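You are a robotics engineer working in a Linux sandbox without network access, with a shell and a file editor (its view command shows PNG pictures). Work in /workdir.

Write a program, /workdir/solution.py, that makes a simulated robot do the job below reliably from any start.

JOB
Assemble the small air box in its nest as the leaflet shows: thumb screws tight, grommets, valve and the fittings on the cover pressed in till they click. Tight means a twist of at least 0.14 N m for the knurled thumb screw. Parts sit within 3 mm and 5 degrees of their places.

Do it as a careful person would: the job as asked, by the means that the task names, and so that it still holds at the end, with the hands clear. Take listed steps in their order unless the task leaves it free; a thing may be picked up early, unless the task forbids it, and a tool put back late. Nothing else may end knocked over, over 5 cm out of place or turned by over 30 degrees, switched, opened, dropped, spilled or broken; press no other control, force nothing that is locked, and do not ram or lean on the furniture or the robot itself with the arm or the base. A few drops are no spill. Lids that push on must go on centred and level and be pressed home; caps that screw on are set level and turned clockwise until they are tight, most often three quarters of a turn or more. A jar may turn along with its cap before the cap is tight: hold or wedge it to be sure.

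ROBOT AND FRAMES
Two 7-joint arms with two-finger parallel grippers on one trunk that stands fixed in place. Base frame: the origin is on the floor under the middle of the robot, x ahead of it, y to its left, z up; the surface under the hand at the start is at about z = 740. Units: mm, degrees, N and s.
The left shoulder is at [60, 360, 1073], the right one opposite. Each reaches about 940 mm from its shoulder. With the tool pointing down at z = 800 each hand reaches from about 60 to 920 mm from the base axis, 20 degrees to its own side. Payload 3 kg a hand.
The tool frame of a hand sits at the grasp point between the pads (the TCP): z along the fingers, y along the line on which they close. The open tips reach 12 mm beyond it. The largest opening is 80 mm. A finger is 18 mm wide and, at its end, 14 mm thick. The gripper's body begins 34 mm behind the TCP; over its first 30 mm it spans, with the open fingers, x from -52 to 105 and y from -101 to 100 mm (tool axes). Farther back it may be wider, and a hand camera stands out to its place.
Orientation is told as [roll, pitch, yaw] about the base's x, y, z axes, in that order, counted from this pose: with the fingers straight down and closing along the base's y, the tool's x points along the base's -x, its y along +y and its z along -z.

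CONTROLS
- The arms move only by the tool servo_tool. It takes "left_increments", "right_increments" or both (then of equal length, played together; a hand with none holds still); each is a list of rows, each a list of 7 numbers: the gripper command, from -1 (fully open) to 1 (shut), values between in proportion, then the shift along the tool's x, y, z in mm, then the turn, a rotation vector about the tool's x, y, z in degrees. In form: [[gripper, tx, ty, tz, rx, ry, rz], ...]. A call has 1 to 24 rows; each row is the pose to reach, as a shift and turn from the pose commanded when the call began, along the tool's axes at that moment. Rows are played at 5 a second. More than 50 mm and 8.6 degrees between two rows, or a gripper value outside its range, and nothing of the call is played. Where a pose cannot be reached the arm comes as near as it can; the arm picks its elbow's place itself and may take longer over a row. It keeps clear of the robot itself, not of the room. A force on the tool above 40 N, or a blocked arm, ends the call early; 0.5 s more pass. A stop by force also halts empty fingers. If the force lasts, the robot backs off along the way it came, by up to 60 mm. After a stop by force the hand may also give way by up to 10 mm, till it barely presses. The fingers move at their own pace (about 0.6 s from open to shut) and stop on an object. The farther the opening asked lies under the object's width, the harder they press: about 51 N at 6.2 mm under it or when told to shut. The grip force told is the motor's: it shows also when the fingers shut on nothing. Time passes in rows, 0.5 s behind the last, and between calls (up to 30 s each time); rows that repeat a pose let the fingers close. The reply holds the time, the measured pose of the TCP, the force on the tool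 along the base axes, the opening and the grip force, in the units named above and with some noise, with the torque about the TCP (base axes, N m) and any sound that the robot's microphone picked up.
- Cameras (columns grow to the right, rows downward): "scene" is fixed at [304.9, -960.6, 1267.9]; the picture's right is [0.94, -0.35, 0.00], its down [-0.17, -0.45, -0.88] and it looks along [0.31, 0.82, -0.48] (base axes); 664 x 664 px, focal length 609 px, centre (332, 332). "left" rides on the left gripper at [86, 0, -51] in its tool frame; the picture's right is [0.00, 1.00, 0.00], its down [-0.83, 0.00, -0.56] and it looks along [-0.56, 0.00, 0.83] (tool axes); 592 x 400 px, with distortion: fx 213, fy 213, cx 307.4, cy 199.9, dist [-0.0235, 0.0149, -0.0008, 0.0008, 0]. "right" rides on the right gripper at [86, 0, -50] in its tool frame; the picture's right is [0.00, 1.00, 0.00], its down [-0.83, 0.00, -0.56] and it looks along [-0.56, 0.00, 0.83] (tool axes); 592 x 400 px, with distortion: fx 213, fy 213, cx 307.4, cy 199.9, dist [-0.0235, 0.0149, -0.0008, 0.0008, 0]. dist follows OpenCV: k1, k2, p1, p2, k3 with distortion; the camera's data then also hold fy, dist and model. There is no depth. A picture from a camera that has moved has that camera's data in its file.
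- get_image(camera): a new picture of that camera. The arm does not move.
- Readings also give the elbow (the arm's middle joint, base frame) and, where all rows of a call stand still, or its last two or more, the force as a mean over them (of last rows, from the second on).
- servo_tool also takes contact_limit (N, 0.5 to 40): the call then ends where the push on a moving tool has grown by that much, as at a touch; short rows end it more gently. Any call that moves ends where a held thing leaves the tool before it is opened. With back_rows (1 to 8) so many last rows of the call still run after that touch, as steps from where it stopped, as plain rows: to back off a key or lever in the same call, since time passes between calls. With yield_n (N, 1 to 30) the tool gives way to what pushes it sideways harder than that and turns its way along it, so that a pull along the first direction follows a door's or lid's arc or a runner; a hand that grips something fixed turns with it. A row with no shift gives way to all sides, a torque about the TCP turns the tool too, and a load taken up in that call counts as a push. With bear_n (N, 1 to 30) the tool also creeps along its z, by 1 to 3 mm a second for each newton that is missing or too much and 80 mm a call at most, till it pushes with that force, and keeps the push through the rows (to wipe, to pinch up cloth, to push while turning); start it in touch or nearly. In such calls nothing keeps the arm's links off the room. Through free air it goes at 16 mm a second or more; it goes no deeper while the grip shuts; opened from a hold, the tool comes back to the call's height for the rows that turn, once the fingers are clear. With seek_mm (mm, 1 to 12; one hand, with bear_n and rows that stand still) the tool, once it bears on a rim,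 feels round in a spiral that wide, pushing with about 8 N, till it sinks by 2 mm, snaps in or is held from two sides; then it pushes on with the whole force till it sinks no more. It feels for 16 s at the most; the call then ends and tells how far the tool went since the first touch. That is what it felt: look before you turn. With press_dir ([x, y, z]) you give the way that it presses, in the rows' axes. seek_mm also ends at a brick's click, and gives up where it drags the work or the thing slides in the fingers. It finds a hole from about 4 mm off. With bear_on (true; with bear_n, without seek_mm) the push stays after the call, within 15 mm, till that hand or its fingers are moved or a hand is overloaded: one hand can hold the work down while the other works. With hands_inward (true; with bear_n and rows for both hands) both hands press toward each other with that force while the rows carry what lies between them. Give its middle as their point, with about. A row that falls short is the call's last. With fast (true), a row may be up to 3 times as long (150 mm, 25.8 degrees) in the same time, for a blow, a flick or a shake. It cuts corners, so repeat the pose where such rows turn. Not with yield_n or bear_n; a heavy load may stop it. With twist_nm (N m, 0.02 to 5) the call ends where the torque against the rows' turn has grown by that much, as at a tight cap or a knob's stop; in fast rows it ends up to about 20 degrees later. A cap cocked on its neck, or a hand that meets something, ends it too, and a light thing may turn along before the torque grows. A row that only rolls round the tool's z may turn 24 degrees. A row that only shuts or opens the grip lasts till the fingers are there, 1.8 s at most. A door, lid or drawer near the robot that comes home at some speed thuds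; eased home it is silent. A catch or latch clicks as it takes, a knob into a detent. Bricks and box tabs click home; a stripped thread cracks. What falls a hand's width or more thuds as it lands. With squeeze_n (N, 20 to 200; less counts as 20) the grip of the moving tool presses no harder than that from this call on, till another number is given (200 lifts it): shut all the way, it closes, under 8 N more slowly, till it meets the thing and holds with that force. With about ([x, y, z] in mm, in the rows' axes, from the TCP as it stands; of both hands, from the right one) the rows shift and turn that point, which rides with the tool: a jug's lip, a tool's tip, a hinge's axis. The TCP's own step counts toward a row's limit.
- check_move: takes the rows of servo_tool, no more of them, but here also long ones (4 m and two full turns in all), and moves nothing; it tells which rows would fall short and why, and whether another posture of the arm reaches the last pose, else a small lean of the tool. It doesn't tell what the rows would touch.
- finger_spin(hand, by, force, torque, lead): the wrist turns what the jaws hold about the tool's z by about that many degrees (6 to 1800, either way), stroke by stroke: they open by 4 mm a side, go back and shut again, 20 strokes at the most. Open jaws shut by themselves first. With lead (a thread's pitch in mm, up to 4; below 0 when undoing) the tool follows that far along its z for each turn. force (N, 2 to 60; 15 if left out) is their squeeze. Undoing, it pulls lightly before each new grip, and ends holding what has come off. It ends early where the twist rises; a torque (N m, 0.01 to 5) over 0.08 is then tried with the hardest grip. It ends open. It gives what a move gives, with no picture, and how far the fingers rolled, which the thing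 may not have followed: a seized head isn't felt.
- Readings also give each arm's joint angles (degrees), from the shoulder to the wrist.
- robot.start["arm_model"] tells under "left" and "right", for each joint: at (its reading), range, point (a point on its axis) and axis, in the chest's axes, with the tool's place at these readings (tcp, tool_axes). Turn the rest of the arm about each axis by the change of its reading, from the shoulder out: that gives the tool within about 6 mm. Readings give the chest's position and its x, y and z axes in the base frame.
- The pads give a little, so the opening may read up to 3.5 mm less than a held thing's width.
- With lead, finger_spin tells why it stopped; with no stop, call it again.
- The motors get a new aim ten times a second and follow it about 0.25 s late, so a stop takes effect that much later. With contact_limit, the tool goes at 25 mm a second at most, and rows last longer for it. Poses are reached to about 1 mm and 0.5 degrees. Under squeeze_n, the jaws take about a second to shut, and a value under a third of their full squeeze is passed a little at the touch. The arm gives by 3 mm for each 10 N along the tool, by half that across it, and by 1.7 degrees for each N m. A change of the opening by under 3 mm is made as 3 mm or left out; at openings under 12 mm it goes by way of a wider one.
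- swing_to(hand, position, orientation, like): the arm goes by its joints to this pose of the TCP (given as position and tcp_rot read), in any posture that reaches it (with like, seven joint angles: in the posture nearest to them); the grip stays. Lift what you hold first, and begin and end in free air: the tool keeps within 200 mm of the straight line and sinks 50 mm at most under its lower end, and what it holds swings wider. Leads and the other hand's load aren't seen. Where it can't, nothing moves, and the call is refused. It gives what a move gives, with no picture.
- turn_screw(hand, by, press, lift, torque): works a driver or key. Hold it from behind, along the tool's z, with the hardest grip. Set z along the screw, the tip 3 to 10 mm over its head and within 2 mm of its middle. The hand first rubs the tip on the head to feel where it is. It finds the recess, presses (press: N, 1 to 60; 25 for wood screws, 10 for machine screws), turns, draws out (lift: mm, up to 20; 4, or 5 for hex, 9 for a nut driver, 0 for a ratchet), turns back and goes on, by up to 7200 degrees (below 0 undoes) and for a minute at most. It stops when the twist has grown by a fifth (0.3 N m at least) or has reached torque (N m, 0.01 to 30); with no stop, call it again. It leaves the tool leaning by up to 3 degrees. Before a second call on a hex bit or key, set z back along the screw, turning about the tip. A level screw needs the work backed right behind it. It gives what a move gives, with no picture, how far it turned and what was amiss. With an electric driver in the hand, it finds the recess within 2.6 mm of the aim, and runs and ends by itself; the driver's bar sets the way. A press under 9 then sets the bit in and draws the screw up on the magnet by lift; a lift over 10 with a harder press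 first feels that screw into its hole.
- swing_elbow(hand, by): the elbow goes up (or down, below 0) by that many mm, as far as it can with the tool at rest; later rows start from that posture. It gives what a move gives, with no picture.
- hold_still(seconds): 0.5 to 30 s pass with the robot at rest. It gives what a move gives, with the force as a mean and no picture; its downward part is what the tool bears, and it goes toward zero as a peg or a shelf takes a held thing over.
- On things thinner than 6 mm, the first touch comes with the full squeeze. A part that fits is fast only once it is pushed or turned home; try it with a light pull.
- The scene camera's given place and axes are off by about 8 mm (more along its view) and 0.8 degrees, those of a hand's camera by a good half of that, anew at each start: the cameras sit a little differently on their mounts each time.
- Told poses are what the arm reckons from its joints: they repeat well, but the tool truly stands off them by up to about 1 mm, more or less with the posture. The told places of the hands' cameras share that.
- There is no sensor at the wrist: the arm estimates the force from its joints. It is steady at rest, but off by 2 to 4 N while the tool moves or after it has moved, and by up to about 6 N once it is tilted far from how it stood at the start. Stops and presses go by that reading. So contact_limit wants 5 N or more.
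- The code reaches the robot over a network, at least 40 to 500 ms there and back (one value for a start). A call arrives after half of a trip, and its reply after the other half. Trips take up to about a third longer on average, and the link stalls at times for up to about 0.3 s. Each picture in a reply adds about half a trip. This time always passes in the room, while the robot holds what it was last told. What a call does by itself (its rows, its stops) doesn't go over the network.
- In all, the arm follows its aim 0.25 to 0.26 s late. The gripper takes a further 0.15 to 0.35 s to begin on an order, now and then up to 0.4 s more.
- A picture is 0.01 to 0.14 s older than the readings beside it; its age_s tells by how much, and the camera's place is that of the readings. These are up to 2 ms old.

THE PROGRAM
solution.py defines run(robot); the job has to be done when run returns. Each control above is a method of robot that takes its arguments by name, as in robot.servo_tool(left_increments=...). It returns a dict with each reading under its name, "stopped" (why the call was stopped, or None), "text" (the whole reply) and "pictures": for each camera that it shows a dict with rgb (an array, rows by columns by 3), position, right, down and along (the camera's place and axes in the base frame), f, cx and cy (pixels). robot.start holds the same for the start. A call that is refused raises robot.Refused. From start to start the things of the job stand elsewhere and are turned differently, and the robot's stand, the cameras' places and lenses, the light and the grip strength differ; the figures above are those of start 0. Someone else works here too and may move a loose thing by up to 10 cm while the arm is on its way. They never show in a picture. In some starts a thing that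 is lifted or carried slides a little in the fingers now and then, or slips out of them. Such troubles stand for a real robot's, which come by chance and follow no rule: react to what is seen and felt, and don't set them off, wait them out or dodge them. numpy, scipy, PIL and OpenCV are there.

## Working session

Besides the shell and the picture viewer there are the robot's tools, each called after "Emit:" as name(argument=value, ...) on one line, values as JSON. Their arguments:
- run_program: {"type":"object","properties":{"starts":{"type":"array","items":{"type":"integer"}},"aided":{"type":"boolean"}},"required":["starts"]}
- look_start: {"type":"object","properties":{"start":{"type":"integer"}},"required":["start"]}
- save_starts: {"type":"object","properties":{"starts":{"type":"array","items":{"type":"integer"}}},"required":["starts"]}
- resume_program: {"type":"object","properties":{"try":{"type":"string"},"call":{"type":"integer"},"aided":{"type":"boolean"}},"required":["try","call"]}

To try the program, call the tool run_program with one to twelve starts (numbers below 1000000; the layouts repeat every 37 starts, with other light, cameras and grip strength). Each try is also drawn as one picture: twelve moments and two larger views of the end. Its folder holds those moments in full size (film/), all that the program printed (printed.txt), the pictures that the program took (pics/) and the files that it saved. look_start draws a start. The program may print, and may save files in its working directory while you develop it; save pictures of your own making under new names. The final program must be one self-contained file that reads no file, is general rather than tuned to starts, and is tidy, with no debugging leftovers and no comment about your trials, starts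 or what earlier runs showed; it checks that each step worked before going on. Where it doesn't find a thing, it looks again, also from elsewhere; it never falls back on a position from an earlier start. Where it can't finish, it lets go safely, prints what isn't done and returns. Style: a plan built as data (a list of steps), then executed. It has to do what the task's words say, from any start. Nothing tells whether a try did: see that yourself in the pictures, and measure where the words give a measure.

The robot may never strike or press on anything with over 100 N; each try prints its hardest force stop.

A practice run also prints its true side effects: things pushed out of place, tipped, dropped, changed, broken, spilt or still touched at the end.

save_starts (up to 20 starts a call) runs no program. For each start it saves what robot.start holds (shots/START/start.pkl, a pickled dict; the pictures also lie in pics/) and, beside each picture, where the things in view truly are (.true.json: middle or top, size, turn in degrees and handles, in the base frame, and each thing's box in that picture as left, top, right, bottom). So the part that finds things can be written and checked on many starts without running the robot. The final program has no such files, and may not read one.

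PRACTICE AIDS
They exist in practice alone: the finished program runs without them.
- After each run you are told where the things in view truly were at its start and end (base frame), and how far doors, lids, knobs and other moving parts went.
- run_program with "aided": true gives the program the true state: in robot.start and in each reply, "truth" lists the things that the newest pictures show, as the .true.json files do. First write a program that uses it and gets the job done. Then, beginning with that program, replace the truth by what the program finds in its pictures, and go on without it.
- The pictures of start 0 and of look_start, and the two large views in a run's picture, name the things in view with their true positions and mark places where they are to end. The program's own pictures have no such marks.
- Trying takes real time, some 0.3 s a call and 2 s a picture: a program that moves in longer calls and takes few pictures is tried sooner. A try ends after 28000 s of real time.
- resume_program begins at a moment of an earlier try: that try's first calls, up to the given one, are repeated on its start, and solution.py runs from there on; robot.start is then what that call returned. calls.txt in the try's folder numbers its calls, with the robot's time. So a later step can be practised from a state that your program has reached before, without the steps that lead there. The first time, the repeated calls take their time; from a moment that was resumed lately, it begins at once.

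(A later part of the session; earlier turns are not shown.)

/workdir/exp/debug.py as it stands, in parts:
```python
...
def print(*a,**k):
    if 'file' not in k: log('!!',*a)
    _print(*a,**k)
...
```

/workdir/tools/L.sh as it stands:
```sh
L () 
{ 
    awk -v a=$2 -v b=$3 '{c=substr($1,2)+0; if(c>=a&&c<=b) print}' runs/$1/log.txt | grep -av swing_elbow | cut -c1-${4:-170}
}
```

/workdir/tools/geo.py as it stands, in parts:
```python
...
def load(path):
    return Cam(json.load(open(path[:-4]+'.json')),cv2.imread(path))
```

Emit:
run_program(starts=[900027,900030,900004,900021,900035,800026,800027,800028,800029,800031], aided=true)

```text
start 900027: the program ran to its end; ended at 2962 s after 2334 calls; force stops 2, the hardest at 43 N; side effects: none; picture: runs/053_start900027/film.png
truly, at the start (base frame, mm): water baffle middle [904.0, -227.0, 751.0], turned -67.0 degrees; support grid middle [755.0, 460.0, 744.0], turned -179.0 degrees; small filter element middle [505.0, 440.0, 758.0], turned 113.0 degrees; small air box cover middle [452.0, -289.0, 769.0], turned -87.0 degrees; brass bush middle [656.0, 244.0, 752.0], turned 56.0 degrees; brass bush middle [416.0, -101.0, 752.0], turned 78.0 degrees; brass bush middle [736.0, 240.0, 752.0], turned 9.0 degrees; flow straightener middle [743.0, -250.0, 766.0], turned -13.0 degrees; mounting grommet middle [810.0, 313.0, 749.0], turned -109.0 degrees; mounting grommet middle [519.0, -144.0, 749.0], turned -82.0 degrees; mounting grommet middle [724.0, -187.0, 762.0], turned -119.0 degrees; knurled thumb screw middle [748.0, 122.0, 765.0], turned -90.0 degrees; knurled thumb screw middle [612.0, -164.0, 748.0], turned 72.0 degrees; knurled thumb screw middle [700.0, 26.0, 765.0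], turned -5.0 degrees; knurled thumb screw middle [892.0, -301.0, 748.0], turned 63.0 degrees; drain valve middle [702.0, 278.0, 749.0], turned 155.0 degrees
truly, at the end (base frame, mm): water baffle middle [360.0, -82.0, 751.0], turned 0.0 degrees; support grid middle [755.0, 460.0, 744.0], turned -179.0 degrees; small filter element middle [505.0, 440.0, 758.0], turned 113.0 degrees; small air box cover middle [452.0, -289.0, 769.0], turned -87.0 degrees; brass bush middle [594.0, -67.0, 771.0], turned 137.0 degrees; brass bush middle [526.0, -68.0, 771.0], turned -48.0 degrees; flow straightener middle [743.0, -250.0, 766.0], turned -13.0 degrees; mounting grommet middle [526.0, -68.0, 766.0], turned -51.0 degrees; mounting grommet middle [594.0, -68.0, 766.0], turned -84.0 degrees; knurled thumb screw middle [748.0, 122.0, 765.0], turned -90.0 degrees; knurled thumb screw middle [612.0, -164.0, 748.0], turned 72.0 degrees; knurled thumb screw middle [700.0, 26.0, 765.0], turned -5.0 degrees; knurled thumb screw middle [892.0, -301.0, 748.0], turned 63.0 degrees; drain valve middle [702.0, 278.0, 749.0], turned 155.0 degrees; blanking bung middle [774.0, -392.0, 750.0], turned 0.0 degrees; air temperature sensor middle [617.0, -304.0, 749.0], turned 147.0 degrees
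fit part (grommet): the jaws did not close on the grommet as planned
fit part (grommet): dropped on purpose
fit part (grommet): dropped on purpose
fit part (bush): the bush has slipped from the hand
fit part (baffle): dropped on purpose
fit part (baffle): the baffle does not lie true
fit part (baffle): the baffle is not where it was set down
fit part (baffle): no baffle is to be seen
fit part (valve): no valve is to be seen
hands clear: the left arm stopped: left hand out of reach, approached as far as the arm can
FAILED at 51 t=1132 cpu=214 mem=327

start 900030: the program ran to its end; ended at 2347 s after 1357 calls; force stops 1, the hardest at 40 N; side effects: none; picture: runs/053_start900030/film.png
truly, at the start (base frame, mm): water baffle middle [925.0, -331.0, 751.0], turned -1.0 degrees; support grid middle [733.0, 405.0, 744.0], turned -161.0 degrees; small filter element middle [542.0, 282.0, 758.0], turned 89.0 degrees; small air box cover middle [474.0, -317.0, 769.0], turned -138.0 degrees; brass bush middle [717.0, 249.0, 752.0], turned 27.0 degrees; brass bush middle [592.0, -158.0, 752.0], turned 129.0 degrees; brass bush middle [676.0, -161.0, 752.0], turned 112.0 degrees; flow straightener middle [781.0, -320.0, 766.0], turned -90.0 degrees; mounting grommet middle [750.0, 381.0, 749.0], turned 124.0 degrees; mounting grommet middle [728.0, 297.0, 749.0], turned -116.0 degrees; mounting grommet middle [804.0, -157.0, 752.0], turned 7.0 degrees; knurled thumb screw middle [678.0, 173.0, 748.0], turned -66.0 degrees; knurled thumb screw middle [655.0, -212.0, 748.0], turned 63.0 degrees; knurled thumb screw middle [798.0, -24.0, 765.0], turned -90.0 degrees; knurled thumb screw middle [836.0, -230.0, 748.0], turned 57.0 degrees; drain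 valve middle [718.0, 317.0, 752.0], turned -165.0 degrees
truly, at the end (base frame, mm): 
fit part (grommet): dropped on purpose
fit part (grommet): the grommet has slipped from the hand
fit part (grommet): the left arm stopped: left hand out of reach, approached as far as the arm can
fit part (bush): dropped on purpose
fit part (bush): dropped on purpose
fit part (baffle): dropped on purpose
fit part (baffle): there was no way to grip the baffle
fit part (baffle): there was no way to grip the baffle
fit part (baffle): there was no way to grip the baffle
fit part (baffle): there was no way to grip the baffle
fit part (valve): dropped on purpose
press (grommet): the bush does not sit as deep as it should
press (grommet): the grommet does not sit as deep as it should
fit part (grommet): the grommet has slipped from the hand
FAILED at 5 t=2347 cpu=343 mem=333

start 900004: the program ran to its end; ended at 1752 s after 1072 calls; force stops 0; side effects: none; picture: runs/053_start900004/film.png
truly, at the start (base frame, mm): water baffle middle [925.0, -171.0, 751.0], turned 44.0 degrees; support grid middle [804.0, 464.0, 744.0], turned 2.0 degrees; small filter element middle [605.0, 412.0, 758.0], turned -85.0 degrees; small air box cover middle [526.0, -154.0, 769.0], turned 178.0 degrees; brass bush middle [752.0, 76.0, 755.0], turned -90.0 degrees; brass bush middle [752.0, 28.0, 755.0], turned -90.0 degrees; brass bush middle [677.0, -288.0, 752.0], turned -52.0 degrees; flow straightener middle [854.0, -265.0, 753.0], turned -95.0 degrees; mounting grommet middle [498.0, 341.0, 749.0], turned 59.0 degrees; mounting grommet middle [780.0, 397.0, 749.0], turned -103.0 degrees; mounting grommet middle [707.0, 329.0, 749.0], turned -27.0 degrees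; knurled thumb screw middle [793.0, 288.0, 748.0], turned -23.0 degrees; knurled thumb screw middle [717.0, 196.0, 748.0], turned 118.0 degrees; knurled thumb screw middle [735.0, -58.0, 751.0], turned 83.0 degrees; knurled thumb screw middle [789.0, -61.0, 757.0], turned 135.0 degrees; drain valve middle [698.0, 445.0, 748.0], turned 98.0 degrees
truly, at the end (base frame, mm): water baffle middle [934.0, -163.0, 746.0], turned 44.0 degrees; support grid middle [804.0, 464.0, 744.0], turned 3.0 degrees; small filter element middle [605.0, 412.0, 758.0], turned -85.0 degrees; small air box cover middle [526.0, -154.0, 769.0], turned 178.0 degrees; brass bush middle [576.0, -19.0, 771.0], turned 15.0 degrees; brass bush middle [645.0, -18.0, 771.0], turned -24.0 degrees; brass bush middle [576.0, 217.0, 771.0], turned -52.0 degrees; flow straightener middle [410.0, 49.0, 753.0], turned 116.0 degrees; mounting grommet middle [576.0, -18.0, 766.0], turned 85.0 degrees; mounting grommet middle [644.0, -18.0, 766.0], turned 67.0 degrees; mounting grommet middle [576.0, 218.0, 766.0], turned -116.0 degrees; knurled thumb screw middle [793.0, 288.0, 748.0], turned -23.0 degrees; knurled thumb screw middle [717.0, 196.0, 748.0], turned 118.0 degrees; knurled thumb screw middle [735.0, -58.0, 751.0], turned 83.0 degrees; knurled thumb screw middle [789.0, -61.0, 757.0], turned 135.0 degrees; drain valve middle [588.0, 156.0, 761.0], turned -44.0 degrees
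fit part (grommet): dropped on purpose
fit part (bush): dropped on purpose
fit part (bush): dropped on purpose
fit part (baffle): the jaws did not close on the baffle as planned
fit part (baffle): there was no way to grip the baffle
fit part (baffle): there was no way to grip the baffle
fit part (baffle): there was no way to grip the baffle
fit part (baffle): there was no way to grip the baffle
fit part (valve): dropped on purpose
DONE t=1547 cpu=223 mem=330

start 900021: the program ran to its end; ended at 1590 s after 915 calls; force stops 0; side effects: none; picture: runs/053_start900021/film.png
truly, at the start (base frame, mm): water baffle middle [890.0, -243.0, 751.0], turned 48.0 degrees; support grid middle [729.0, 378.0, 744.0], turned -178.0 degrees; small filter element middle [457.0, 322.0, 758.0], turned -64.0 degrees; small air box cover middle [505.0, -265.0, 769.0], turned -39.0 degrees; brass bush middle [784.0, 247.0, 752.0], turned -97.0 degrees; brass bush middle [716.0, 15.0, 752.0], turned 4.0 degrees; brass bush middle [671.0, -387.0, 752.0], turned -139.0 degrees; flow straightener middle [755.0, -308.0, 766.0], turned -8.0 degrees; mounting grommet middle [624.0, 319.0, 749.0], turned -58.0 degrees; mounting grommet middle [660.0, 412.0, 750.0], turned 170.0 degrees; mounting grommet middle [685.0, -214.0, 749.0], turned -22.0 degrees; knurled thumb screw middle [726.0, 276.0, 751.0], turned -5.0 degrees; knurled thumb screw middle [664.0, -224.0, 751.0], turned 83.0 degrees; knurled thumb screw middle [650.0, 245.0, 751.0], turned -150.0 degrees; knurled thumb screw middle [798.0, -22.0, 765.0], turned -90.0 degrees; drain valve middle [838.0, 287.0, 749.0], turned -147.0 degrees
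truly, at the end (base frame, mm): water baffle middle [778.0, -256.0, 758.0], turned 56.0 degrees; support grid middle [530.0, 611.0, 744.0], turned -180.0 degrees; small filter element middle [457.0, 322.0, 758.0], turned -64.0 degrees; small air box cover middle [505.0, -265.0, 769.0], turned -39.0 degrees; brass bush middle [645.0, -68.0, 771.0], turned 85.0 degrees; brass bush middle [576.0, -68.0, 771.0], turned 94.0 degrees; brass bush middle [577.0, 168.0, 771.0], turned 147.0 degrees; flow straightener middle [410.0, 80.0, 753.0], turned 160.0 degrees; mounting grommet middle [577.0, 168.0, 766.0], turned 26.0 degrees; mounting grommet middle [644.0, -68.0, 766.0], turned -49.0 degrees; mounting grommet middle [576.0, -68.0, 766.0], turned -8.0 degrees; knurled thumb screw middle [726.0, 276.0, 751.0], turned -5.0 degrees; knurled thumb screw middle [474.0, -31.0, 748.0], turned -87.0 degrees; knurled thumb screw middle [650.0, 245.0, 751.0], turned -150.0 degrees; knurled thumb screw middle [798.0, -22.0, 765.0], turned -90.0 degrees; drain valve middle [589.0, 106.0, 761.0], turned -12.0 degrees
fit part (bush): dropped on purpose
fit part (baffle): dropped on purpose
fit part (baffle): there was no way to grip the baffle
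fit part (baffle): there was no way to grip the baffle
fit part (baffle): there was no way to grip the baffle
fit part (baffle): there was no way to grip the baffle
DONE t=1520 cpu=196 mem=328

start 900035: the program ran to its end; ended at 2331 s after 1380 calls; force stops 0; side effects: none; picture: runs/053_start900035/film.png
truly, at the start (base frame, mm): water baffle middle [697.0, -182.0, 753.0], turned 0.0 degrees; support grid middle [791.0, 372.0, 744.0], turned 100.0 degrees; small filter element middle [513.0, 423.0, 758.0], turned 92.0 degrees; small air box cover middle [512.0, -326.0, 769.0], turned -170.0 degrees; brass bush middle [543.0, -112.0, 752.0], turned -99.0 degrees; brass bush middle [780.0, -158.0, 752.0], turned 107.0 degrees; brass bush middle [580.0, -107.0, 752.0], turned 59.0 degrees; flow straightener middle [830.0, -277.0, 753.0], turned 128.0 degrees; mounting grommet middle [588.0, 244.0, 749.0], turned -10.0 degrees; mounting grommet middle [818.0, 331.0, 749.0], turned -57.0 degrees; mounting grommet middle [750.0, 240.0, 749.0], turned -144.0 degrees; knurled thumb screw middle [663.0, 234.0, 748.0], turned -84.0 degrees; knurled thumb screw middle [698.0, 122.0, 765.0], turned -166.0 degrees; knurled thumb screw middle [802.0, -224.0, 748.0], turned 15.0 degrees; knurled thumb screw middle [512.0, 225.0, 751.0], turned -103.0 degrees; drain valve middle [657.0, 313.0, 749.0], turned -12.0 degrees
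truly, at the end (base frame, mm): 
fit part (grommet): the grommet is not where it was
fit part (grommet): dropped on purpose
fit part (grommet): the grommet has slipped from the hand
fit part (grommet): the grommet has slipped from the hand
fit part (grommet): the grommet has slipped from the hand
FAILED at 5 t=2331 cpu=336 mem=329

start 800026: the program ran to its end; ended at 2345 s after 1493 calls; force stops 0; side effects: none; picture: runs/053_start800026/film.png
truly, at the start (base frame, mm): water baffle middle [658.0, -430.0, 751.0], turned 113.0 degrees; support grid middle [770.0, 460.0, 744.0], turned 173.0 degrees; small filter element middle [510.0, 433.0, 758.0], turned 119.0 degrees; small air box cover middle [474.0, -189.0, 769.0], turned 92.0 degrees; brass bush middle [670.0, 201.0, 752.0], turned -94.0 degrees; brass bush middle [672.0, 21.0, 755.0], turned -2.0 degrees; brass bush middle [773.0, -56.0, 752.0], turned 48.0 degrees; flow straightener middle [820.0, -175.0, 753.0], turned 21.0 degrees; mounting grommet middle [475.0, 270.0, 749.0], turned -52.0 degrees; mounting grommet middle [680.0, 362.0, 749.0], turned -70.0 degrees; mounting grommet middle [729.0, -238.0, 762.0], turned -76.0 degrees; knurled thumb screw middle [745.0, 260.0, 748.0], turned 21.0 degrees; knurled thumb screw middle [747.0, 307.0, 748.0], turned -140.0 degrees; knurled thumb screw middle [805.0, -240.0, 748.0], turned -22.0 degrees; knurled thumb screw middle [744.0, -159.0, 764.0], turned -163.0 degrees; drain valve middle [669.0, 286.0, 749.0], turned -118.0 degrees
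truly, at the end (base frame, mm): water baffle middle [658.0, -430.0, 751.0], turned 113.0 degrees; support grid middle [631.0, 290.0, 756.0], turned 122.0 degrees; small filter element middle [531.0, 310.0, 772.0], turned 112.0 degrees; small air box cover middle [515.0, -38.0, 802.0], turned -33.0 degrees; brass bush middle [773.0, -56.0, 752.0], turned 48.0 degrees; mounting grommet middle [479.0, 273.0, 751.0], turned -50.0 degrees; mounting grommet middle [680.0, 362.0, 749.0], turned -70.0 degrees; knurled thumb screw middle [597.0, -95.0, 748.0], turned 153.0 degrees; knurled thumb screw middle [744.0, -159.0, 764.0], turned -163.0 degrees; blanking bung middle [689.0, -54.0, 750.0], turned -174.0 degrees; air temperature sensor middle [736.0, -98.0, 755.0], turned -90.0 degrees; breather elbow middle [566.0, -365.0, 748.0], turned 148.0 degrees; outlet dust cap middle [708.0, -299.0, 767.0], turned -4.0 degrees
fit part (grid): dropped on purpose
fit part (grid): there was no way to grip the grid
fit part (grid): there was no way to grip the grid
fit part (grid): there was no way to grip the grid
fit part (grid): there was no way to grip the grid
fit part (filter): dropped on purpose
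fit part (filter): no filter is to be seen
fit part (cover): dropped on purpose
FAILED at 21 t=2345 cpu=346 mem=325

start 800027: the program ran to its end; ended at 3509 s after 2045 calls; force stops 1, the hardest at 50 N; side effects: none; picture: runs/053_start800027/film.png
truly, at the start (base frame, mm): water baffle middle [673.0, -127.0, 751.0], turned -178.0 degrees; support grid middle [709.0, 444.0, 744.0], turned -160.0 degrees; small filter element middle [438.0, 466.0, 758.0], turned -87.0 degrees; small air box cover middle [503.0, -226.0, 769.0], turned 113.0 degrees; brass bush middle [519.0, 264.0, 752.0], turned -124.0 degrees; brass bush middle [864.0, -177.0, 752.0], turned 144.0 degrees; brass bush middle [398.0, -2.0, 752.0], turned -139.0 degrees; flow straightener middle [833.0, -274.0, 753.0], turned -15.0 degrees; mounting grommet middle [608.0, 262.0, 749.0], turned -48.0 degrees; mounting grommet middle [476.0, 318.0, 749.0], turned -179.0 degrees; mounting grommet middle [702.0, 124.0, 760.0], turned -90.0 degrees; knurled thumb screw middle [756.0, 257.0, 748.0], turned -132.0 degrees; knurled thumb screw middle [748.0, 124.0, 765.0], turned -90.0 degrees; knurled thumb screw middle [748.0, 76.0, 765.0], turned -90.0 degrees; knurled thumb screw middle [748.0, 28.0, 765.0], turned -90.0 degrees; drain valve middle [681.0, 254.0, 749.0], turned -13.0 degrees
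truly, at the end (base frame, mm): water baffle middle [666.0, -130.0, 746.0], turned 180.0 degrees; small filter element middle [499.0, 334.0, 772.0], turned -124.0 degrees; small air box cover middle [556.0, 101.0, 841.0], turned -92.0 degrees; brass bush middle [398.0, -2.0, 752.0], turned -139.0 degrees; flow straightener middle [833.0, -274.0, 753.0], turned -15.0 degrees; mounting grommet middle [469.0, 349.0, 749.0], turned -161.0 degrees; knurled thumb screw middle [756.0, 257.0, 748.0], turned -132.0 degrees; knurled thumb screw middle [789.0, 49.0, 761.0], turned 121.0 degrees; drain valve middle [681.0, 254.0, 749.0], turned -13.0 degrees; breather elbow middle [703.0, -386.0, 748.0], turned 169.0 degrees
fit part (filter): dropped on purpose
fit part (filter): no filter is to be seen
fit part (cover): dropped on purpose
fit part (screw): dropped on purpose
fit part (screw): dropped on purpose
fit part (bung): dropped on purpose
fit part (bung): the bung does not go in
fit part (bung): no bung is to be seen
FAILED at 40 t=3509 cpu=580 mem=328

start 800028: the program ran to its end; ended at 1771 s after 994 calls; force stops 0; side effects: none; picture: runs/053_start800028/film.png
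truly, at the start (base frame, mm): water baffle middle [697.0, -282.0, 753.0], turned 0.0 degrees; support grid middle [753.0, 300.0, 744.0], turned -148.0 degrees; small filter element middle [448.0, 249.0, 758.0], turned 4.0 degrees; small air box cover middle [503.0, -379.0, 769.0], turned 91.0 degrees; brass bush middle [610.0, 130.0, 752.0], turned 54.0 degrees; brass bush middle [702.0, -122.0, 755.0], turned -90.0 degrees; brass bush middle [672.0, -172.0, 755.0], turned -29.0 degrees; flow straightener middle [729.0, -392.0, 766.0], turned 101.0 degrees; mounting grommet middle [800.0, 219.0, 749.0], turned -168.0 degrees; mounting grommet middle [688.0, 173.0, 749.0], turned 42.0 degrees; mounting grommet middle [549.0, 114.0, 749.0], turned 54.0 degrees; knurled thumb screw middle [673.0, -10.0, 765.0], turned -37.0 degrees; knurled thumb screw middle [819.0, 180.0, 748.0], turned 2.0 degrees; knurled thumb screw middle [559.0, -235.0, 751.0], turned 171.0 degrees; knurled thumb screw middle [748.0, -122.0, 765.0], turned -90.0 degrees; drain valve middle [693.0, 117.0, 749.0], turned 52.0 degrees
truly, at the end (base frame, mm): water baffle middle [697.0, -282.0, 753.0], turned 0.0 degrees; small filter element middle [559.0, -51.0, 802.0], turned 90.0 degrees; small air box cover middle [526.0, -88.0, 834.0], turned -70.0 degrees; brass bush middle [610.0, 130.0, 752.0], turned 54.0 degrees; brass bush middle [702.0, -122.0, 755.0], turned -90.0 degrees; brass bush middle [672.0, -172.0, 755.0], turned -29.0 degrees; flow straightener middle [729.0, -392.0, 766.0], turned 101.0 degrees; mounting grommet middle [800.0, 219.0, 749.0], turned -168.0 degrees; mounting grommet middle [688.0, 173.0, 749.0], turned 42.0 degrees; mounting grommet middle [549.0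, 114.0, 749.0], turned 54.0 degrees; knurled thumb screw middle [673.0, -10.0, 765.0], turned -37.0 degrees; knurled thumb screw middle [819.0, 180.0, 748.0], turned 2.0 degrees; knurled thumb screw middle [559.0, -235.0, 751.0], turned 171.0 degrees; knurled thumb screw middle [748.0, -122.0, 765.0], turned -90.0 degrees; drain valve middle [693.0, 117.0, 749.0], turned 52.0 degrees; blanking bung middle [633.0, -208.0, 750.0], turned -124.0 degrees
fit part (cover): dropped on purpose
fit part (cover): no cover is to be seen
FAILED at 21 t=1771 cpu=166 mem=330

start 800029: the program ran to its end; ended at 2311 s after 1785 calls; force stops 0; side effects: none; picture: runs/053_start800029/film.png
truly, at the start (base frame, mm): water baffle middle [697.0, -182.0, 753.0], turned 0.0 degrees; support grid middle [748.0, 387.0, 744.0], turned -76.0 degrees; small filter element middle [374.0, 254.0, 758.0], turned 77.0 degrees; small air box cover middle [447.0, -257.0, 769.0], turned 22.0 degrees; brass bush middle [780.0, -249.0, 752.0], turned -45.0 degrees; brass bush middle [590.0, 267.0, 752.0], turned 6.0 degrees; brass bush middle [695.0, -405.0, 752.0], turned 130.0 degrees; flow straightener middle [648.0, -149.0, 753.0], turned -104.0 degrees; mounting grommet middle [760.0, 322.0, 758.0], turned -25.0 degrees; mounting grommet middle [738.0, 223.0, 749.0], turned -58.0 degrees; mounting grommet middle [715.0, 301.0, 758.0], turned -87.0 degrees; knurled thumb screw middle [736.0, -118.0, 764.0], turned -48.0 degrees; knurled thumb screw middle [621.0, 365.0, 748.0], turned -51.0 degrees; knurled thumb screw middle [858.0, -287.0, 748.0], turned 9.0 degrees; knurled thumb screw middle [748.0, -22.0, 765.0], turned -90.0 degrees; drain valve middle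 [797.0, 352.0, 748.0], turned -172.0 degrees
truly, at the end (base frame, mm): water baffle middle [697.0, -182.0, 753.0], turned 0.0 degrees; small air box cover middle [560.0, 50.0, 832.0], turned -90.0 degrees; brass bush middle [780.0, -249.0, 752.0], turned -45.0 degrees; brass bush middle [590.0, 267.0, 752.0], turned 6.0 degrees; brass bush middle [695.0, -405.0, 752.0], turned 130.0 degrees; flow straightener middle [652.0, -144.0, 753.0], turned -102.0 degrees; mounting grommet middle [729.0, 312.0, 749.0], turned -96.0 degrees; mounting grommet middle [738.0, 223.0, 749.0], turned -58.0 degrees; mounting grommet middle [361.0, -60.0, 749.0], turned -128.0 degrees; knurled thumb screw middle [483.0, 120.0, 824.0], turned 13.0 degrees; knurled thumb screw middle [637.0, -20.0, 824.0], turned -1.0 degrees; knurled thumb screw middle [635.0, -179.0, 751.0], turned 40.0 degrees; drain valve middle [620.0, 319.0, 748.0], turned 164.0 degrees; blanking bung middle [588.0, 98.0, 838.0], turned 133.0 degrees; air temperature sensor middle [736.0, -149.0, 755.0], turned -85.0 degrees; breather elbow middle [476.0, 142.0, 752.0], turned -152.0 degrees
fit part (grid): the valve has slipped from the hand
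fit part (screw): the screw has slipped from the hand
fit part (screw): dropped on purpose
fit part (screw): dropped on purpose
fit part (bung): dropped on purpose
fit part (elbow): the left arm stopped: left hand out of reach, approached as far as the arm can
fit part (elbow): no elbow is to be seen
hands clear: the left arm stopped: left hand out of reach, approached as far as the arm can
FAILED at 42 t=1359 cpu=245 mem=327

start 800031: the program ran to its end; ended at 1940 s after 992 calls; force stops 0; side effects: none; picture: runs/053_start800031/film.png
truly, at the start (base frame, mm): water baffle middle [697.0, -132.0, 753.0], turned 0.0 degrees; support grid middle [775.0, 429.0, 744.0], turned 3.0 degrees; small filter element middle [441.0, 437.0, 758.0], turned 126.0 degrees; small air box cover middle [439.0, -253.0, 769.0], turned -166.0 degrees; brass bush middle [547.0, 276.0, 752.0], turned -63.0 degrees; brass bush middle [867.0, -189.0, 752.0], turned 30.0 degrees; brass bush middle [496.0, -83.0, 752.0], turned 158.0 degrees; flow straightener middle [786.0, -343.0, 753.0], turned 6.0 degrees; mounting grommet middle [672.0, 423.0, 749.0], turned -46.0 degrees; mounting grommet middle [494.0, 273.0, 749.0], turned -73.0 degrees; mounting grommet middle [823.0, -147.0, 749.0], turned -60.0 degrees; knurled thumb screw middle [657.0, 269.0, 748.0], turned 128.0 degrees; knurled thumb screw middle [748.0, 124.0, 765.0], turned -90.0 degrees; knurled thumb screw middle [748.0, 76.0, 765.0], turned -90.0 degrees; knurled thumb screw middle [658.0, 328.0, 748.0], turned 92.0 degrees; drain valve middle [720.0, 356.0, 749.0], turned 15.0 degrees
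truly, at the end (base frame, mm): water baffle middle [697.0, -132.0, 753.0], turned 0.0 degrees; small filter element middle [562.0, 100.0, 802.0], turned 90.0 degrees; small air box cover middle [477.0, -88.0, 802.0], turned -131.0 degrees; brass bush middle [547.0, 276.0, 752.0], turned -63.0 degrees; brass bush middle [867.0, -189.0, 752.0], turned 30.0 degrees; flow straightener middle [786.0, -343.0, 753.0], turned 6.0 degrees; mounting grommet middle [672.0, 423.0, 749.0], turned -46.0 degrees; mounting grommet middle [494.0, 273.0, 749.0], turned -73.0 degrees; mounting grommet middle [823.0, -147.0, 749.0], turned -60.0 degrees; knurled thumb screw middle [657.0, 269.0, 748.0], turned 128.0 degrees; knurled thumb screw middle [748.0, 124.0, 765.0], turned -90.0 degrees; knurled thumb screw middle [748.0, 76.0, 765.0], turned -90.0 degrees; knurled thumb screw middle [658.0, 328.0, 748.0], turned 92.0 degrees; drain valve middle [720.0, 356.0, 749.0], turned 15.0 degrees; blanking bung middle [700.0, -332.0, 750.0], turned 153.0 degrees; air temperature sensor middle [736.0, -98.0, 755.0], turned -90.0 degrees
fit part (filter): the filter has slipped from the hand
fit part (cover): dropped on purpose
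fit part (cover): no cover is to be seen
FAILED at 21 t=1940 cpu=172 mem=328
```

```bash
cd /workdir; grep -a -A1 "DROPPED" runs/053_*/log.txt | grep -av '^--' | sed 's/runs.053_start//; s/.log.txt//' | cut -c1-230
```

```text
800026:[121 176s]   DROPPED grid at [-74.1  22.3  79.6] 15/22
800026-[122 176s]       TRUTH support grid[-110.   30.   66.]t9
800026:[625 991s]   DROPPED filter at [-137.3  -19.7   93.1] 7/17
800026-[626 991s]       TRUTH small filter element[-202.  -32.   38.]t13
800026:[1469 2304s]   DROPPED cover at [ 59.2  -2.9 105.1] 16/23
800026-[1470 2304s]       TRUTH small air box cover[138. -45.  62.]t25
800027:[159 248s]   DROPPED filter at [-109.7  -36.1   92.1] 11/20
800027-[160 248s]       TRUTH small filter element[-218.  -55.   38.]t12
800027:[981 1615s]   DROPPED cover at [169.9   4.4 104.2] 12/26
800027-[982 1615s]       TRUTH small air box cover[228.  -8.  33.]t2
800027:[1087 1785s]   DROPPED screw at [ 24.  132.1  79.6] 1/10
800027-[1088 1785s]       TRUTH knurled thumb screw[-156.  196.    8.]t75 knurled thumb screw[36. 76. 13.]t97 knurled thumb screw[ 25. 188.  25.]t0 knurled thumb screw[ 73. 188.  25.]t0
800027:[1181 1954s]   DROPPED screw at [-69.5 -77.2 108.6] 29/29
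800027-[1182 1954s]       TRUTH knurled thumb screw[-156.  196.    8.]t75 knurled thumb screw[36. 76. 13.]t97 knurled thumb screw[70. 77. 84.]t0 knurled thumb screw[-71. -77.  84.]t0
800027:[1232 2050s]   DROPPED bung at [221.6  76.4  34.9] 6/19
800027-[1233 2050s]       TRUTH blanking bung[216.  35.   9.]t92
800028:[208 372s]   DROPPED cover at [  0.8   0.7 120.1] 20/25
800028-[209 372s]       TRUTH small air box cover[ 31. -38.  95.]t7
800029:[394 631s]   DROPPED screw at [ 69.9  92.8 106.2] 3/9
800029-[395 631s]       TRUTH knurled thumb screw[168. 176.  24.]t90 knurled thumb screw[-313.   58.    8.]t74 knurled thumb screw[337. 298.   8.]t75 knurled thumb screw[-16.  93.   8.]t75
800029:[502 812s]   DROPPED screw at [ 189.  -121.3   47.1] 20/39
800029-[503 812s]       TRUTH knurled thumb screw[168. 176.  24.]t90 knurled thumb screw[71. 77. 84.]t0 knurled thumb screw[229.  75.  11.]t90
800029:[619 1037s]   DROPPED bung at [-48.2  27.1 119. ] 22/23
800029-[620 1037s]       TRUTH blanking bung[-48.  27. 104.]t11
800031:[239 475s]   DROPPED cover at [140.3 -46.3 121.8] 8/21
800031-[240 475s]       TRUTH small air box cover[189. -83.  62.]t21
900004:[210 312s]   DROPPED grommet at [118.4 -34.4  48.3] 21/22
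900004-[211 312s]       TRUTH mounting grommet[118. -32.  27.]t0 mounting grommet[-298.  170.    9.]t0 mounting grommet[-118.  -33.   26.]t0
900004:[596 957s]   DROPPED bush at [209.8  59.2  36.4] 6/18
900004-[597 957s]       TRUTH brass bush[ 23. 143.  15.]t0 brass bush[187.  85.   6.]t79 brass bush[-118.  -33.   31.]t0
900004:[693 1124s]   DROPPED bush at [  49.7 -200.1   19.5] 20/20
900004-[694 1124s]       TRUTH brass bush[117. -33.  31.]t0 brass bush[  10. -219.    6.]t79 brass bush[-119.  -33.   31.]t0
900004:[980 1602s]   DROPPED valve at [ -69.7 -200.1   21.5] 23/23
900004-[981 1602s]       TRUTH drain valve[ -69. -199.    8.]t90
900021:[424 736s]   DROPPED bush at [181.6  73.6  45.2] 17/31
900021-[425 736s]       TRUTH brass bush[150.  80.   6.]t79 brass bush[-118.  -34.   31.]t0
900021:[559 964s]   DROPPED baffle at [251.3 169.8  55.9] 3/26
900021-[560 964s]       TRUTH water baffle[306. 168.  18.]t67
900027:[202 336s]   DROPPED grommet at [117.8 -34.   82. ] 11/16
900027-[203 336s]       TRUTH mounting grommet[-118.  -34.   26.]t0 mounting grommet[175.  50.  10.]t90 mounting grommet[136. -13.  18.]t90
900027:[294 496s]   DROPPED grommet at [139.9  44.8  67.1] 26/36
900027-[295 496s]       TRUTH mounting grommet[-118.  -34.   26.]t0 mounting grommet[118. -34.  26.]t0 mounting grommet[171.  71.   9.]t62
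900027:[548 961s]   DROPPED baffle at [ -29.7 -200.1   25.1] 45/45
900027-[549 961s]       TRUTH water baffle[ -27. -201.   11.]t15
900030:[165 271s]   DROPPED grommet at [118.1 -33.8  48.1] 30/30
900030-[166 271s]       TRUTH mounting grommet[118. -34.  27.]t0 mounting grommet[-118.  -33.   26.]t0 mounting grommet[157. 194.  12.]t9
900030:[384 660s]   DROPPED bush at [-118.6  -35.2   86.9] 13/17
900030-[385 660s]       TRUTH brass bush[-249.  108.   12.]t0 brass bush[158. -18.  12.]t0 brass bush[-186. -106.   12.]t180
900030:[519 904s]   DROPPED bush at [  29.9 -199.7   22.9] 29/29
900030-[520 904s]       TRUTH brass bush[-118.  -35.   31.]t0 brass bush[118. -33.  31.]t0 brass bush[  17. -192.    6.]t79
900030:[607 1033s]   DROPPED baffle at [300.5 179.   80.6] 4/38
900030-[608 1033s]       TRUTH water baffle[324. 206.  18.]t67
900030:[976 1692s]   DROPPED valve at [  15.5 -138.3   78.4] 25/33
900030-[977 1692s]       TRUTH drain valve[ -10. -115.    8.]t90
900035:[270 420s]   DROPPED grommet at [  58.7 -134.9   62.2] 25/41
900035-[271 420s]       TRUTH mounting grommet[-118.  -33.   26.]t0 mounting grommet[-281.  259.    9.]t180 mounting grommet[  24. -137.    9.]t0
```

```bash
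cd /workdir; grep -a -B14 -A3 "slipped from the hand" runs/053_start900035/log.txt | grep -av swing_elbow | cut -c1-190 | head -70
```

```text
[404 651s]   measured grommet[817.5 330.8 749.2] t180 s0.40 local [-280.5  258.1    9.2] moved 0.7 0 (was s0.41)
[404 651s]   CAGED
[404 651s]   way None
[404 651s]   way L w13/27 u45y105-d29y180 t90 (2.9/5.1) > R w22/36 u45y180-d45y75 t0H (1.0/2.1)
[414 690s]     feel -0.6 z764.3 xy[-0.6 -0.3] 
[416 692s]      stopped: stopped in row 1 (left hand): the held thing left the tool; the commanded pose is now the measured one
[416 693s]     grip True w8.9/13.0 gf7.9
[417 694s] !! fit part (grommet): the grommet has slipped from the hand
[420 698s]   look over [666. 966. 182. 482.]
--
[1171 1950s]   measured grid[790.5 371.2 744.2] t0 s0.47 local [-320.9  231.     4.2] moved 0.5 0 (was s0.51)
[1171 1950s]   stock(8 views): grommet[817.7 329.6 749.2] t180 s0.43 | missing []
[1178 1967s]   measured grommet[817.7 330.  749.2] t180 s0.42 local [-279.7  258.3    9.2] moved 0.5 0 (was s0.43)
[1191 1992s]   measured grommet[817.7 329.5 749.1] t180 s0.38 local [-279.2  258.3    9.1] moved 0.1 0 (was s0.43)
[1191 1992s]   CAGED
[1191 1992s]   way None
[1191 1992s]   way L w13/27 u45y135-d29y180 t90 (2.9/5.1) > R w22/36 u45y180-d45y75 t0H (1.0/2.1)
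[1196 2017s]     feel 0.3 z765.1 xy[-0.1  0.2] 
[1197 2017s]      stopped: stopped in row 1 (left hand): the held thing left the tool; the commanded pose is now the measured one
[1198 2020s]     grip True w9.5/13.0 gf7.3
[1199 2022s] !! fit part (grommet): the grommet has slipped from the hand
[1202 2025s]   look over [667. 967. 180. 480.]
--
[1223 2050s]   measured grid[790.8 369.7 744.1] t0 s0.49 local [-319.4  231.4    4.1] moved 1.7 0 (was s0.51)
[1223 2050s]   stock(8 views): grommet[818.1 329.3 749.2] t180 s0.43 | missing []
[1223 2050s] STEP 5 fit_part grommet try 3 cpu 297
[1232 2074s]   measured grommet[818.3 329.2 749.1] t180 s0.44 local [-278.9  258.9    9.1] moved 0.2 0 (was s0.43)
[1245 2098s]   measured grommet[818.2 329.4 749.2] t180 s0.39 local [-279.1  258.8    9.2] moved 0.1 0 (was s0.43)
[1245 2098s]   CAGED
[1245 2098s]   way None
[1245 2098s]   way L w13/27 u0y-30-u0y-165 t180 (1.2/1.2) > R w13/27 d30y135-u44y120 t90 (1.9/4.4) > R w22/36 d30y120-u60y-105 t0H (0.5/1.6)
[1253 2129s]     feel 0.3 z763.0 xy[-0.3  0.5] 
[1254 2129s]      stopped: stopped in row 1 (left hand): the held thing left the tool; the commanded pose is now the measured one
[1255 2132s]     grip True w8.2/13.0 gf10.9
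[1256 2134s] !! fit part (grommet): the grommet has slipped from the hand
[1259 2137s]   look over [668. 968. 180. 480.]
```

```bash
cd /workdir; for s in 900027 800029 900030; do echo == $s; grep -a -n -m2 -B9 -A3 "out of reach" runs/053_start$s/log.txt | cut -c1-260; grep -ac "out of reach" runs/053_start$s/log.txt; done
```

```text
== 900027
255-[660 1167s]     grip True w38.9/39.4 gf26.5
256-[662 1168s]     load [ 0.1  0.  -0.2] [-0.1 -0.1 -0.3] s0.64 w38.9 gf26.0
257-[662 1168s]   set_down
258-[663 1168s]       swing_elbow
259-[664 1170s]       swing_elbow
260-[667 1181s]     feel 3.0 z766.7 xy[ 0.6 -1.7] touch
261-[669 1184s]   released at [ 131.6 -199.5    0.9] tilt 0.5
262-[671 1185s]       swing_elbow
263-[672 1186s]       swing_elbow
264:[673 1187s]       left hand out of reach, approached as far as the arm can row 3 (row 3: joint 5, 6 at its end (1 is at the shoulder); short by 6.0 mm and 8.0 degrees) [117.3, 59.8, -48.1, 104.1, 163.9, -32.6, 99.0]
265-[674 1188s]       swing_elbow
266-[675 1190s]       swing_elbow
267:[676 1190s]       left hand out of reach, approached as far as the arm can row 1 (row 1: joint 5, 6 at its end (1 is at the shoulder); short by 5.0 mm and 6.0 degrees) [117.3, 59.7, -48.1, 104.1, 163.9, -32.6, 99.1]
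268-[678 1193s]       swing_elbow
269-[679 1194s]       swing_elbow
270-[680 1195s]       left hand out of reach, approached as far as the arm can row 1 (row 1: joint 5, 6 at its end (1 is at the shoulder); short by 4.0 mm and 4.0 degrees) [117.6, 57.3, -49.2, 105.2, 164.3, -32.6, 100.5]
559
== 800029
309-[810 1377s]   measured elbow[359.9  80.8 748.3] t90 s0.60 local [ -31.3 -200.1    8.3] moved 2.1 2 (was s0.60)
310-[810 1377s]   way L w34/42 d31r8y36-u60y0 t0H (2.4/5.0)
311-[812 1381s]       posture left [-60.0, -36.0, 119.1, 158.2, -13.2, -1.6, 112.4]
312-[817 1391s]     feel 0.2 z760.7 xy[0.2 0.3] 
313-[820 1394s]     grip True w32.6/33.7 gf33.5
314-[822 1396s]     load [0.1 0.1 0.9] [-0.1  1.2  0.3] s0.58 w32.6 gf33.0
315-[822 1396s]   insert
316-[823 1396s]       swing_elbow
317-[824 1397s]       swing_elbow
318:[825 1398s]       left hand out of reach, approached as far as the arm can row 10 (row 10: the arm would meet the robot's body; short by 9.0 mm and 8.0 degrees) [-37.7, -78.5, 115.1, 150.8, 70.6, 40.2, 118.7]
319:[825 1401s] !! fit part (elbow): the left arm stopped: left hand out of reach, approached as far as the arm can
320-[827 1402s]     load [0.1 0.1 0.1] [-0.3 -1.5  0.2] s0.61 w32.6 gf33.5
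321-[827 1402s]   set_down
322-[828 1402s]       swing_elbow
302
== 900030
99-[288 496s]       swing_elbow
100-[291 506s]   measured grommet[459.2 -46.7 748. ] t1 s0.73 local [  46.3 -150.4    8. ] moved 1.4 1 (was s0.73)
101-[291 506s]   way L w22/36 d1y30-u0y-90 t0H (0.1/0.1)
102-[292 506s]       swing_elbow
103-[293 509s]       swing_elbow
104-[299 519s]     feel -0.5 z758.0 xy[-0.   0.3] 
105-[301 522s]     grip True w15.8/21.6 gf8.2
106-[303 523s]     load [-0.7 -0.4  1. ] [  0.2 -21.3   0. ] s0.51 w15.8 gf8.6
107-[303 523s]   insert
108:[305 526s]       left hand out of reach, approached as far as the arm can row 20 (row 20: the arm is stretched; short by 23.0 mm and 0.0 degrees) [46.9, 75.8, -10.9, 28.6, -5.2, 90.3, -46.3]
109:[305 531s] !! fit part (grommet): the left arm stopped: left hand out of reach, approached as far as the arm can
110-[307 532s]     load [-0.1 -0.1 -0. ] [ 0.2 -0.6  0.1] s0.51 w15.8 gf8.6
111-[307 532s]   set_down
112-[309 540s]     feel 1.3 z759.0 xy[-0.   0.2] 
2
```

```bash
cd /workdir; . tools/L.sh; L 053_start900027 545 673 200; echo; L 053_start800029 770 835 230; python3 - <<'E'
import pickle
d=pickle.load(open('/workdir/runs/053_start900027/state1.pkl','rb'))['start']['arm_model']['left']
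print(d['range'])
E
sed -n 665,680p runs/053_start900027/calls.txt | cut -c1-200
```

```text
[548 961s]   DROPPED baffle at [ -29.7 -200.1   25.1] 45/45
[549 961s]       TRUTH water baffle[ -27. -201.   11.]t15
[549 961s] !! fit part (baffle): dropped on purpose
[552 964s]   look over [212. 510. -70. 230.]
[571 996s]   stock(8 views): baffle[358.5  72.4 744.7] t72 s0.52 | missing []
[571 996s] STEP 10 fit_part baffle try 2 cpu 82
[577 1005s]   measured baffle[358.6  73.1 744.9] t66 s0.54 local [ -23.2 -201.3    4.9] moved 0.7 6 (was s0.52)
[577 1005s]   way L w39/53 u51y-90-d15y-90 t0H (4.5/6.1)
[584 1024s]     feel -0.1 z765.0 xy[ 0.8 -0. ] 
[586 1025s]      stopped: stopped in row 1 (left hand): the held thing left the tool; the commanded pose is now the measured one
[587 1028s]     grip True w38.9/39.4 gf27.1
[589 1030s]     load [-0.3 -0.2 -0.1] [-0.2  1.1 -0.1] s0.62 w38.9 gf27.3
[589 1030s]   insert
[591 1034s]     load [-0.  -0.2  0.2] [0.1 0.6 0. ] s0.64 w38.9 gf26.7
[591 1034s]     sighted housing [-0.   0.4  0.7] 0.3 s0.59 n1
[593 1038s]     feel -0.4 z803.3 xy[-0.5  0.4] 
[597 1044s]     feel -0.8 z788.1 xy[ 0.1 -0.3] 
[599 1047s]   released at [-18.    0.1  21.4] tilt 0.2
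[606 1057s]     sighted housing [-0.1  0.7  0.2] 0.1 s0.67 n3
[606 1057s]   seat baffle [-0.3  0.1  7.9] tilt 0.4 yaw 0.04
[606 1057s] !! fit part (baffle): the baffle does not lie true
[607 1059s] STEP 10 fit_part baffle try 3 cpu 89
[613 1066s]   measured baffle[559.8  68.4 762. ] t0 s0.74 local [-18.6  -0.   22. ] moved 7.9 0 (was s0.64)
[613 1066s]   way R w12/26 u0y-180-d0y90 t0 (0.1/0.1)
[622 1089s]     feel -0.5 z774.0 xy[1.3 0.3] 
[624 1092s]     grip True w11.1/11.8 gf29.0
[626 1094s]     load [-0.4  0.5 -0.4] [-2.8  0.7  0.1] s0.66 w11.1 gf29.0
[626 1094s]   set_down
[630 1104s]     feel 2.4 z763.0 xy[0.4 0.3] touch
[632 1106s]   released at [ -30.1 -199.6    0.4] tilt 0.3
[640 1121s]   measured baffle[351.3  80.7 745.9] t90 s0.57 local [ -30.8 -208.5    5.9] moved 10.5 90 (was s0.66)
[644 1130s]       swing_to
[650 1143s]   measured baffle[351.6  80.1 745.9] t90 s0.62 local [ -30.3 -208.3    5.9] moved 0.6 0 (was s0.57)
[650 1143s]   way L w39/53 d30y-0-u60y180 t0 (7.7/11.8) > L w12/26 d0y-90-d0y-0 t0H (0.1/0.1)
[657 1163s]     feel 0.7 z760.0 xy[ 0.4 -0.3] 
[660 1167s]     grip True w38.9/39.4 gf26.5
[662 1168s]     load [ 0.1  0.  -0.2] [-0.1 -0.1 -0.3] s0.64 w38.9 gf26.0
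[662 1168s]   set_down
[667 1181s]     feel 3.0 z766.7 xy[ 0.6 -1.7] touch
[669 1184s]   released at [ 131.6 -199.5    0.9] tilt 0.5
[673 1187s]       left hand out of reach, approached as far as the arm can row 3 (row 3: joint 5, 6 at its end (1 is at the shoulder); short by 6.0 mm and 8.0 degrees) [117.3, 59.8, -48.1, 104.1, 163.

[780 1313s]   measured elbow[ 561.1 -415.5  748.5] t90 s0.52 local [465.    1.2   8.5] moved 0.3 1 (was s0.59)
[780 1313s]   way R w34/48 u10r6y79-u8y30 t90 (0.8/0.8) > L w34/48 u45y-150-d45y-180 t0H (0.8/1.4)
[788 1336s]     feel -0.5 z759.2 xy[-0.6  0.5] 
[790 1337s]      stopped: stopped in row 1 (right hand): the held thing left the tool; the commanded pose is now the measured one
[791 1339s]     grip True w32.9/33.7 gf36.2
[793 1340s]     load [0.4 0.4 0.7] [-0.7 -2.3 -0.3] s0.60 w32.9 gf36.7
[793 1340s]   set_down
[796 1351s]     feel 2.0 z761.4 xy[ 0.2 -0.5] touch
[798 1353s]   released at [ -30.  -182.5    9.3] tilt 90.0
[810 1377s]   measured elbow[359.9  80.8 748.3] t90 s0.60 local [ -31.3 -200.1    8.3] moved 2.1 2 (was s0.60)
[810 1377s]   way L w34/42 d31r8y36-u60y0 t0H (2.4/5.0)
[812 1381s]       posture left [-60.0, -36.0, 119.1, 158.2, -13.2, -1.6, 112.4]
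[817 1391s]     feel 0.2 z760.7 xy[0.2 0.3] 
[820 1394s]     grip True w32.6/33.7 gf33.5
[822 1396s]     load [0.1 0.1 0.9] [-0.1  1.2  0.3] s0.58 w32.6 gf33.0
[822 1396s]   insert
[825 1398s]       left hand out of reach, approached as far as the arm can row 10 (row 10: the arm would meet the robot's body; short by 9.0 mm and 8.0 degrees) [-37.7, -78.5, 115.1, 150.8, 70.6, 40.2, 118.7]
[825 1401s] !! fit part (elbow): the left arm stopped: left hand out of reach, approached as far as the arm can
[827 1402s]     load [0.1 0.1 0.1] [-0.3 -1.5  0.2] s0.61 w32.6 gf33.5
[827 1402s]   set_down
[830 1406s]       left hand out of reach, approached as far as the arm can row 1 (row 1: the arm would meet the robot's body; short by 20.0 mm and 8.0 degrees) [-36.2, -77.8, 111.7, 152.1, 68.0, 41.6, 118.6]
[831 1407s]       left hand out of reach, approached as far as the arm can row 1 (row 1: the arm would meet the robot's body; short by 7.0 mm and 0.0 degrees) [-35.9, -77.7, 111.3, 152.3, 67.7, 41.8, 118.5]
[832 1408s]     load [-0.   0.   0.1] [-0.3 -0.3  0.1] s0.63 w32.6 gf34.1
[832 1408s]   set_down
[835 1412s]       left hand out of reach, approached as far as the arm can row 1 (row 1: the arm would meet the robot's body; short by 6.0 mm and 1.0 degrees) [-37.2, -80.5, 111.4, 151.7, 69.3, 45.1, 118.5]
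[[-164.0, 164.0], [-99.0, 99.0], [-164.0, 164.0], [6.0, 174.0], [-164.0, 164.0], [-33.0, 179.0], [-209.0, 119.0]]
665 1177.0 s servo_tool
666 1178.4 s servo_tool
667 1181.0 s servo_tool
668 1182.2 s servo_tool
669 1183.5 s servo_tool
670 1185.0 s servo_tool
671 1186.0 s swing_elbow
672 1187.1 s swing_elbow
673 1188.4 s servo_tool
674 1189.5 s swing_elbow
675 1190.5 s swing_elbow
676 1191.4 s servo_tool
677 1193.4 s servo_tool
678 1194.4 s swing_elbow
679 1195.4 s swing_elbow
680 1197.1 s servo_tool
```

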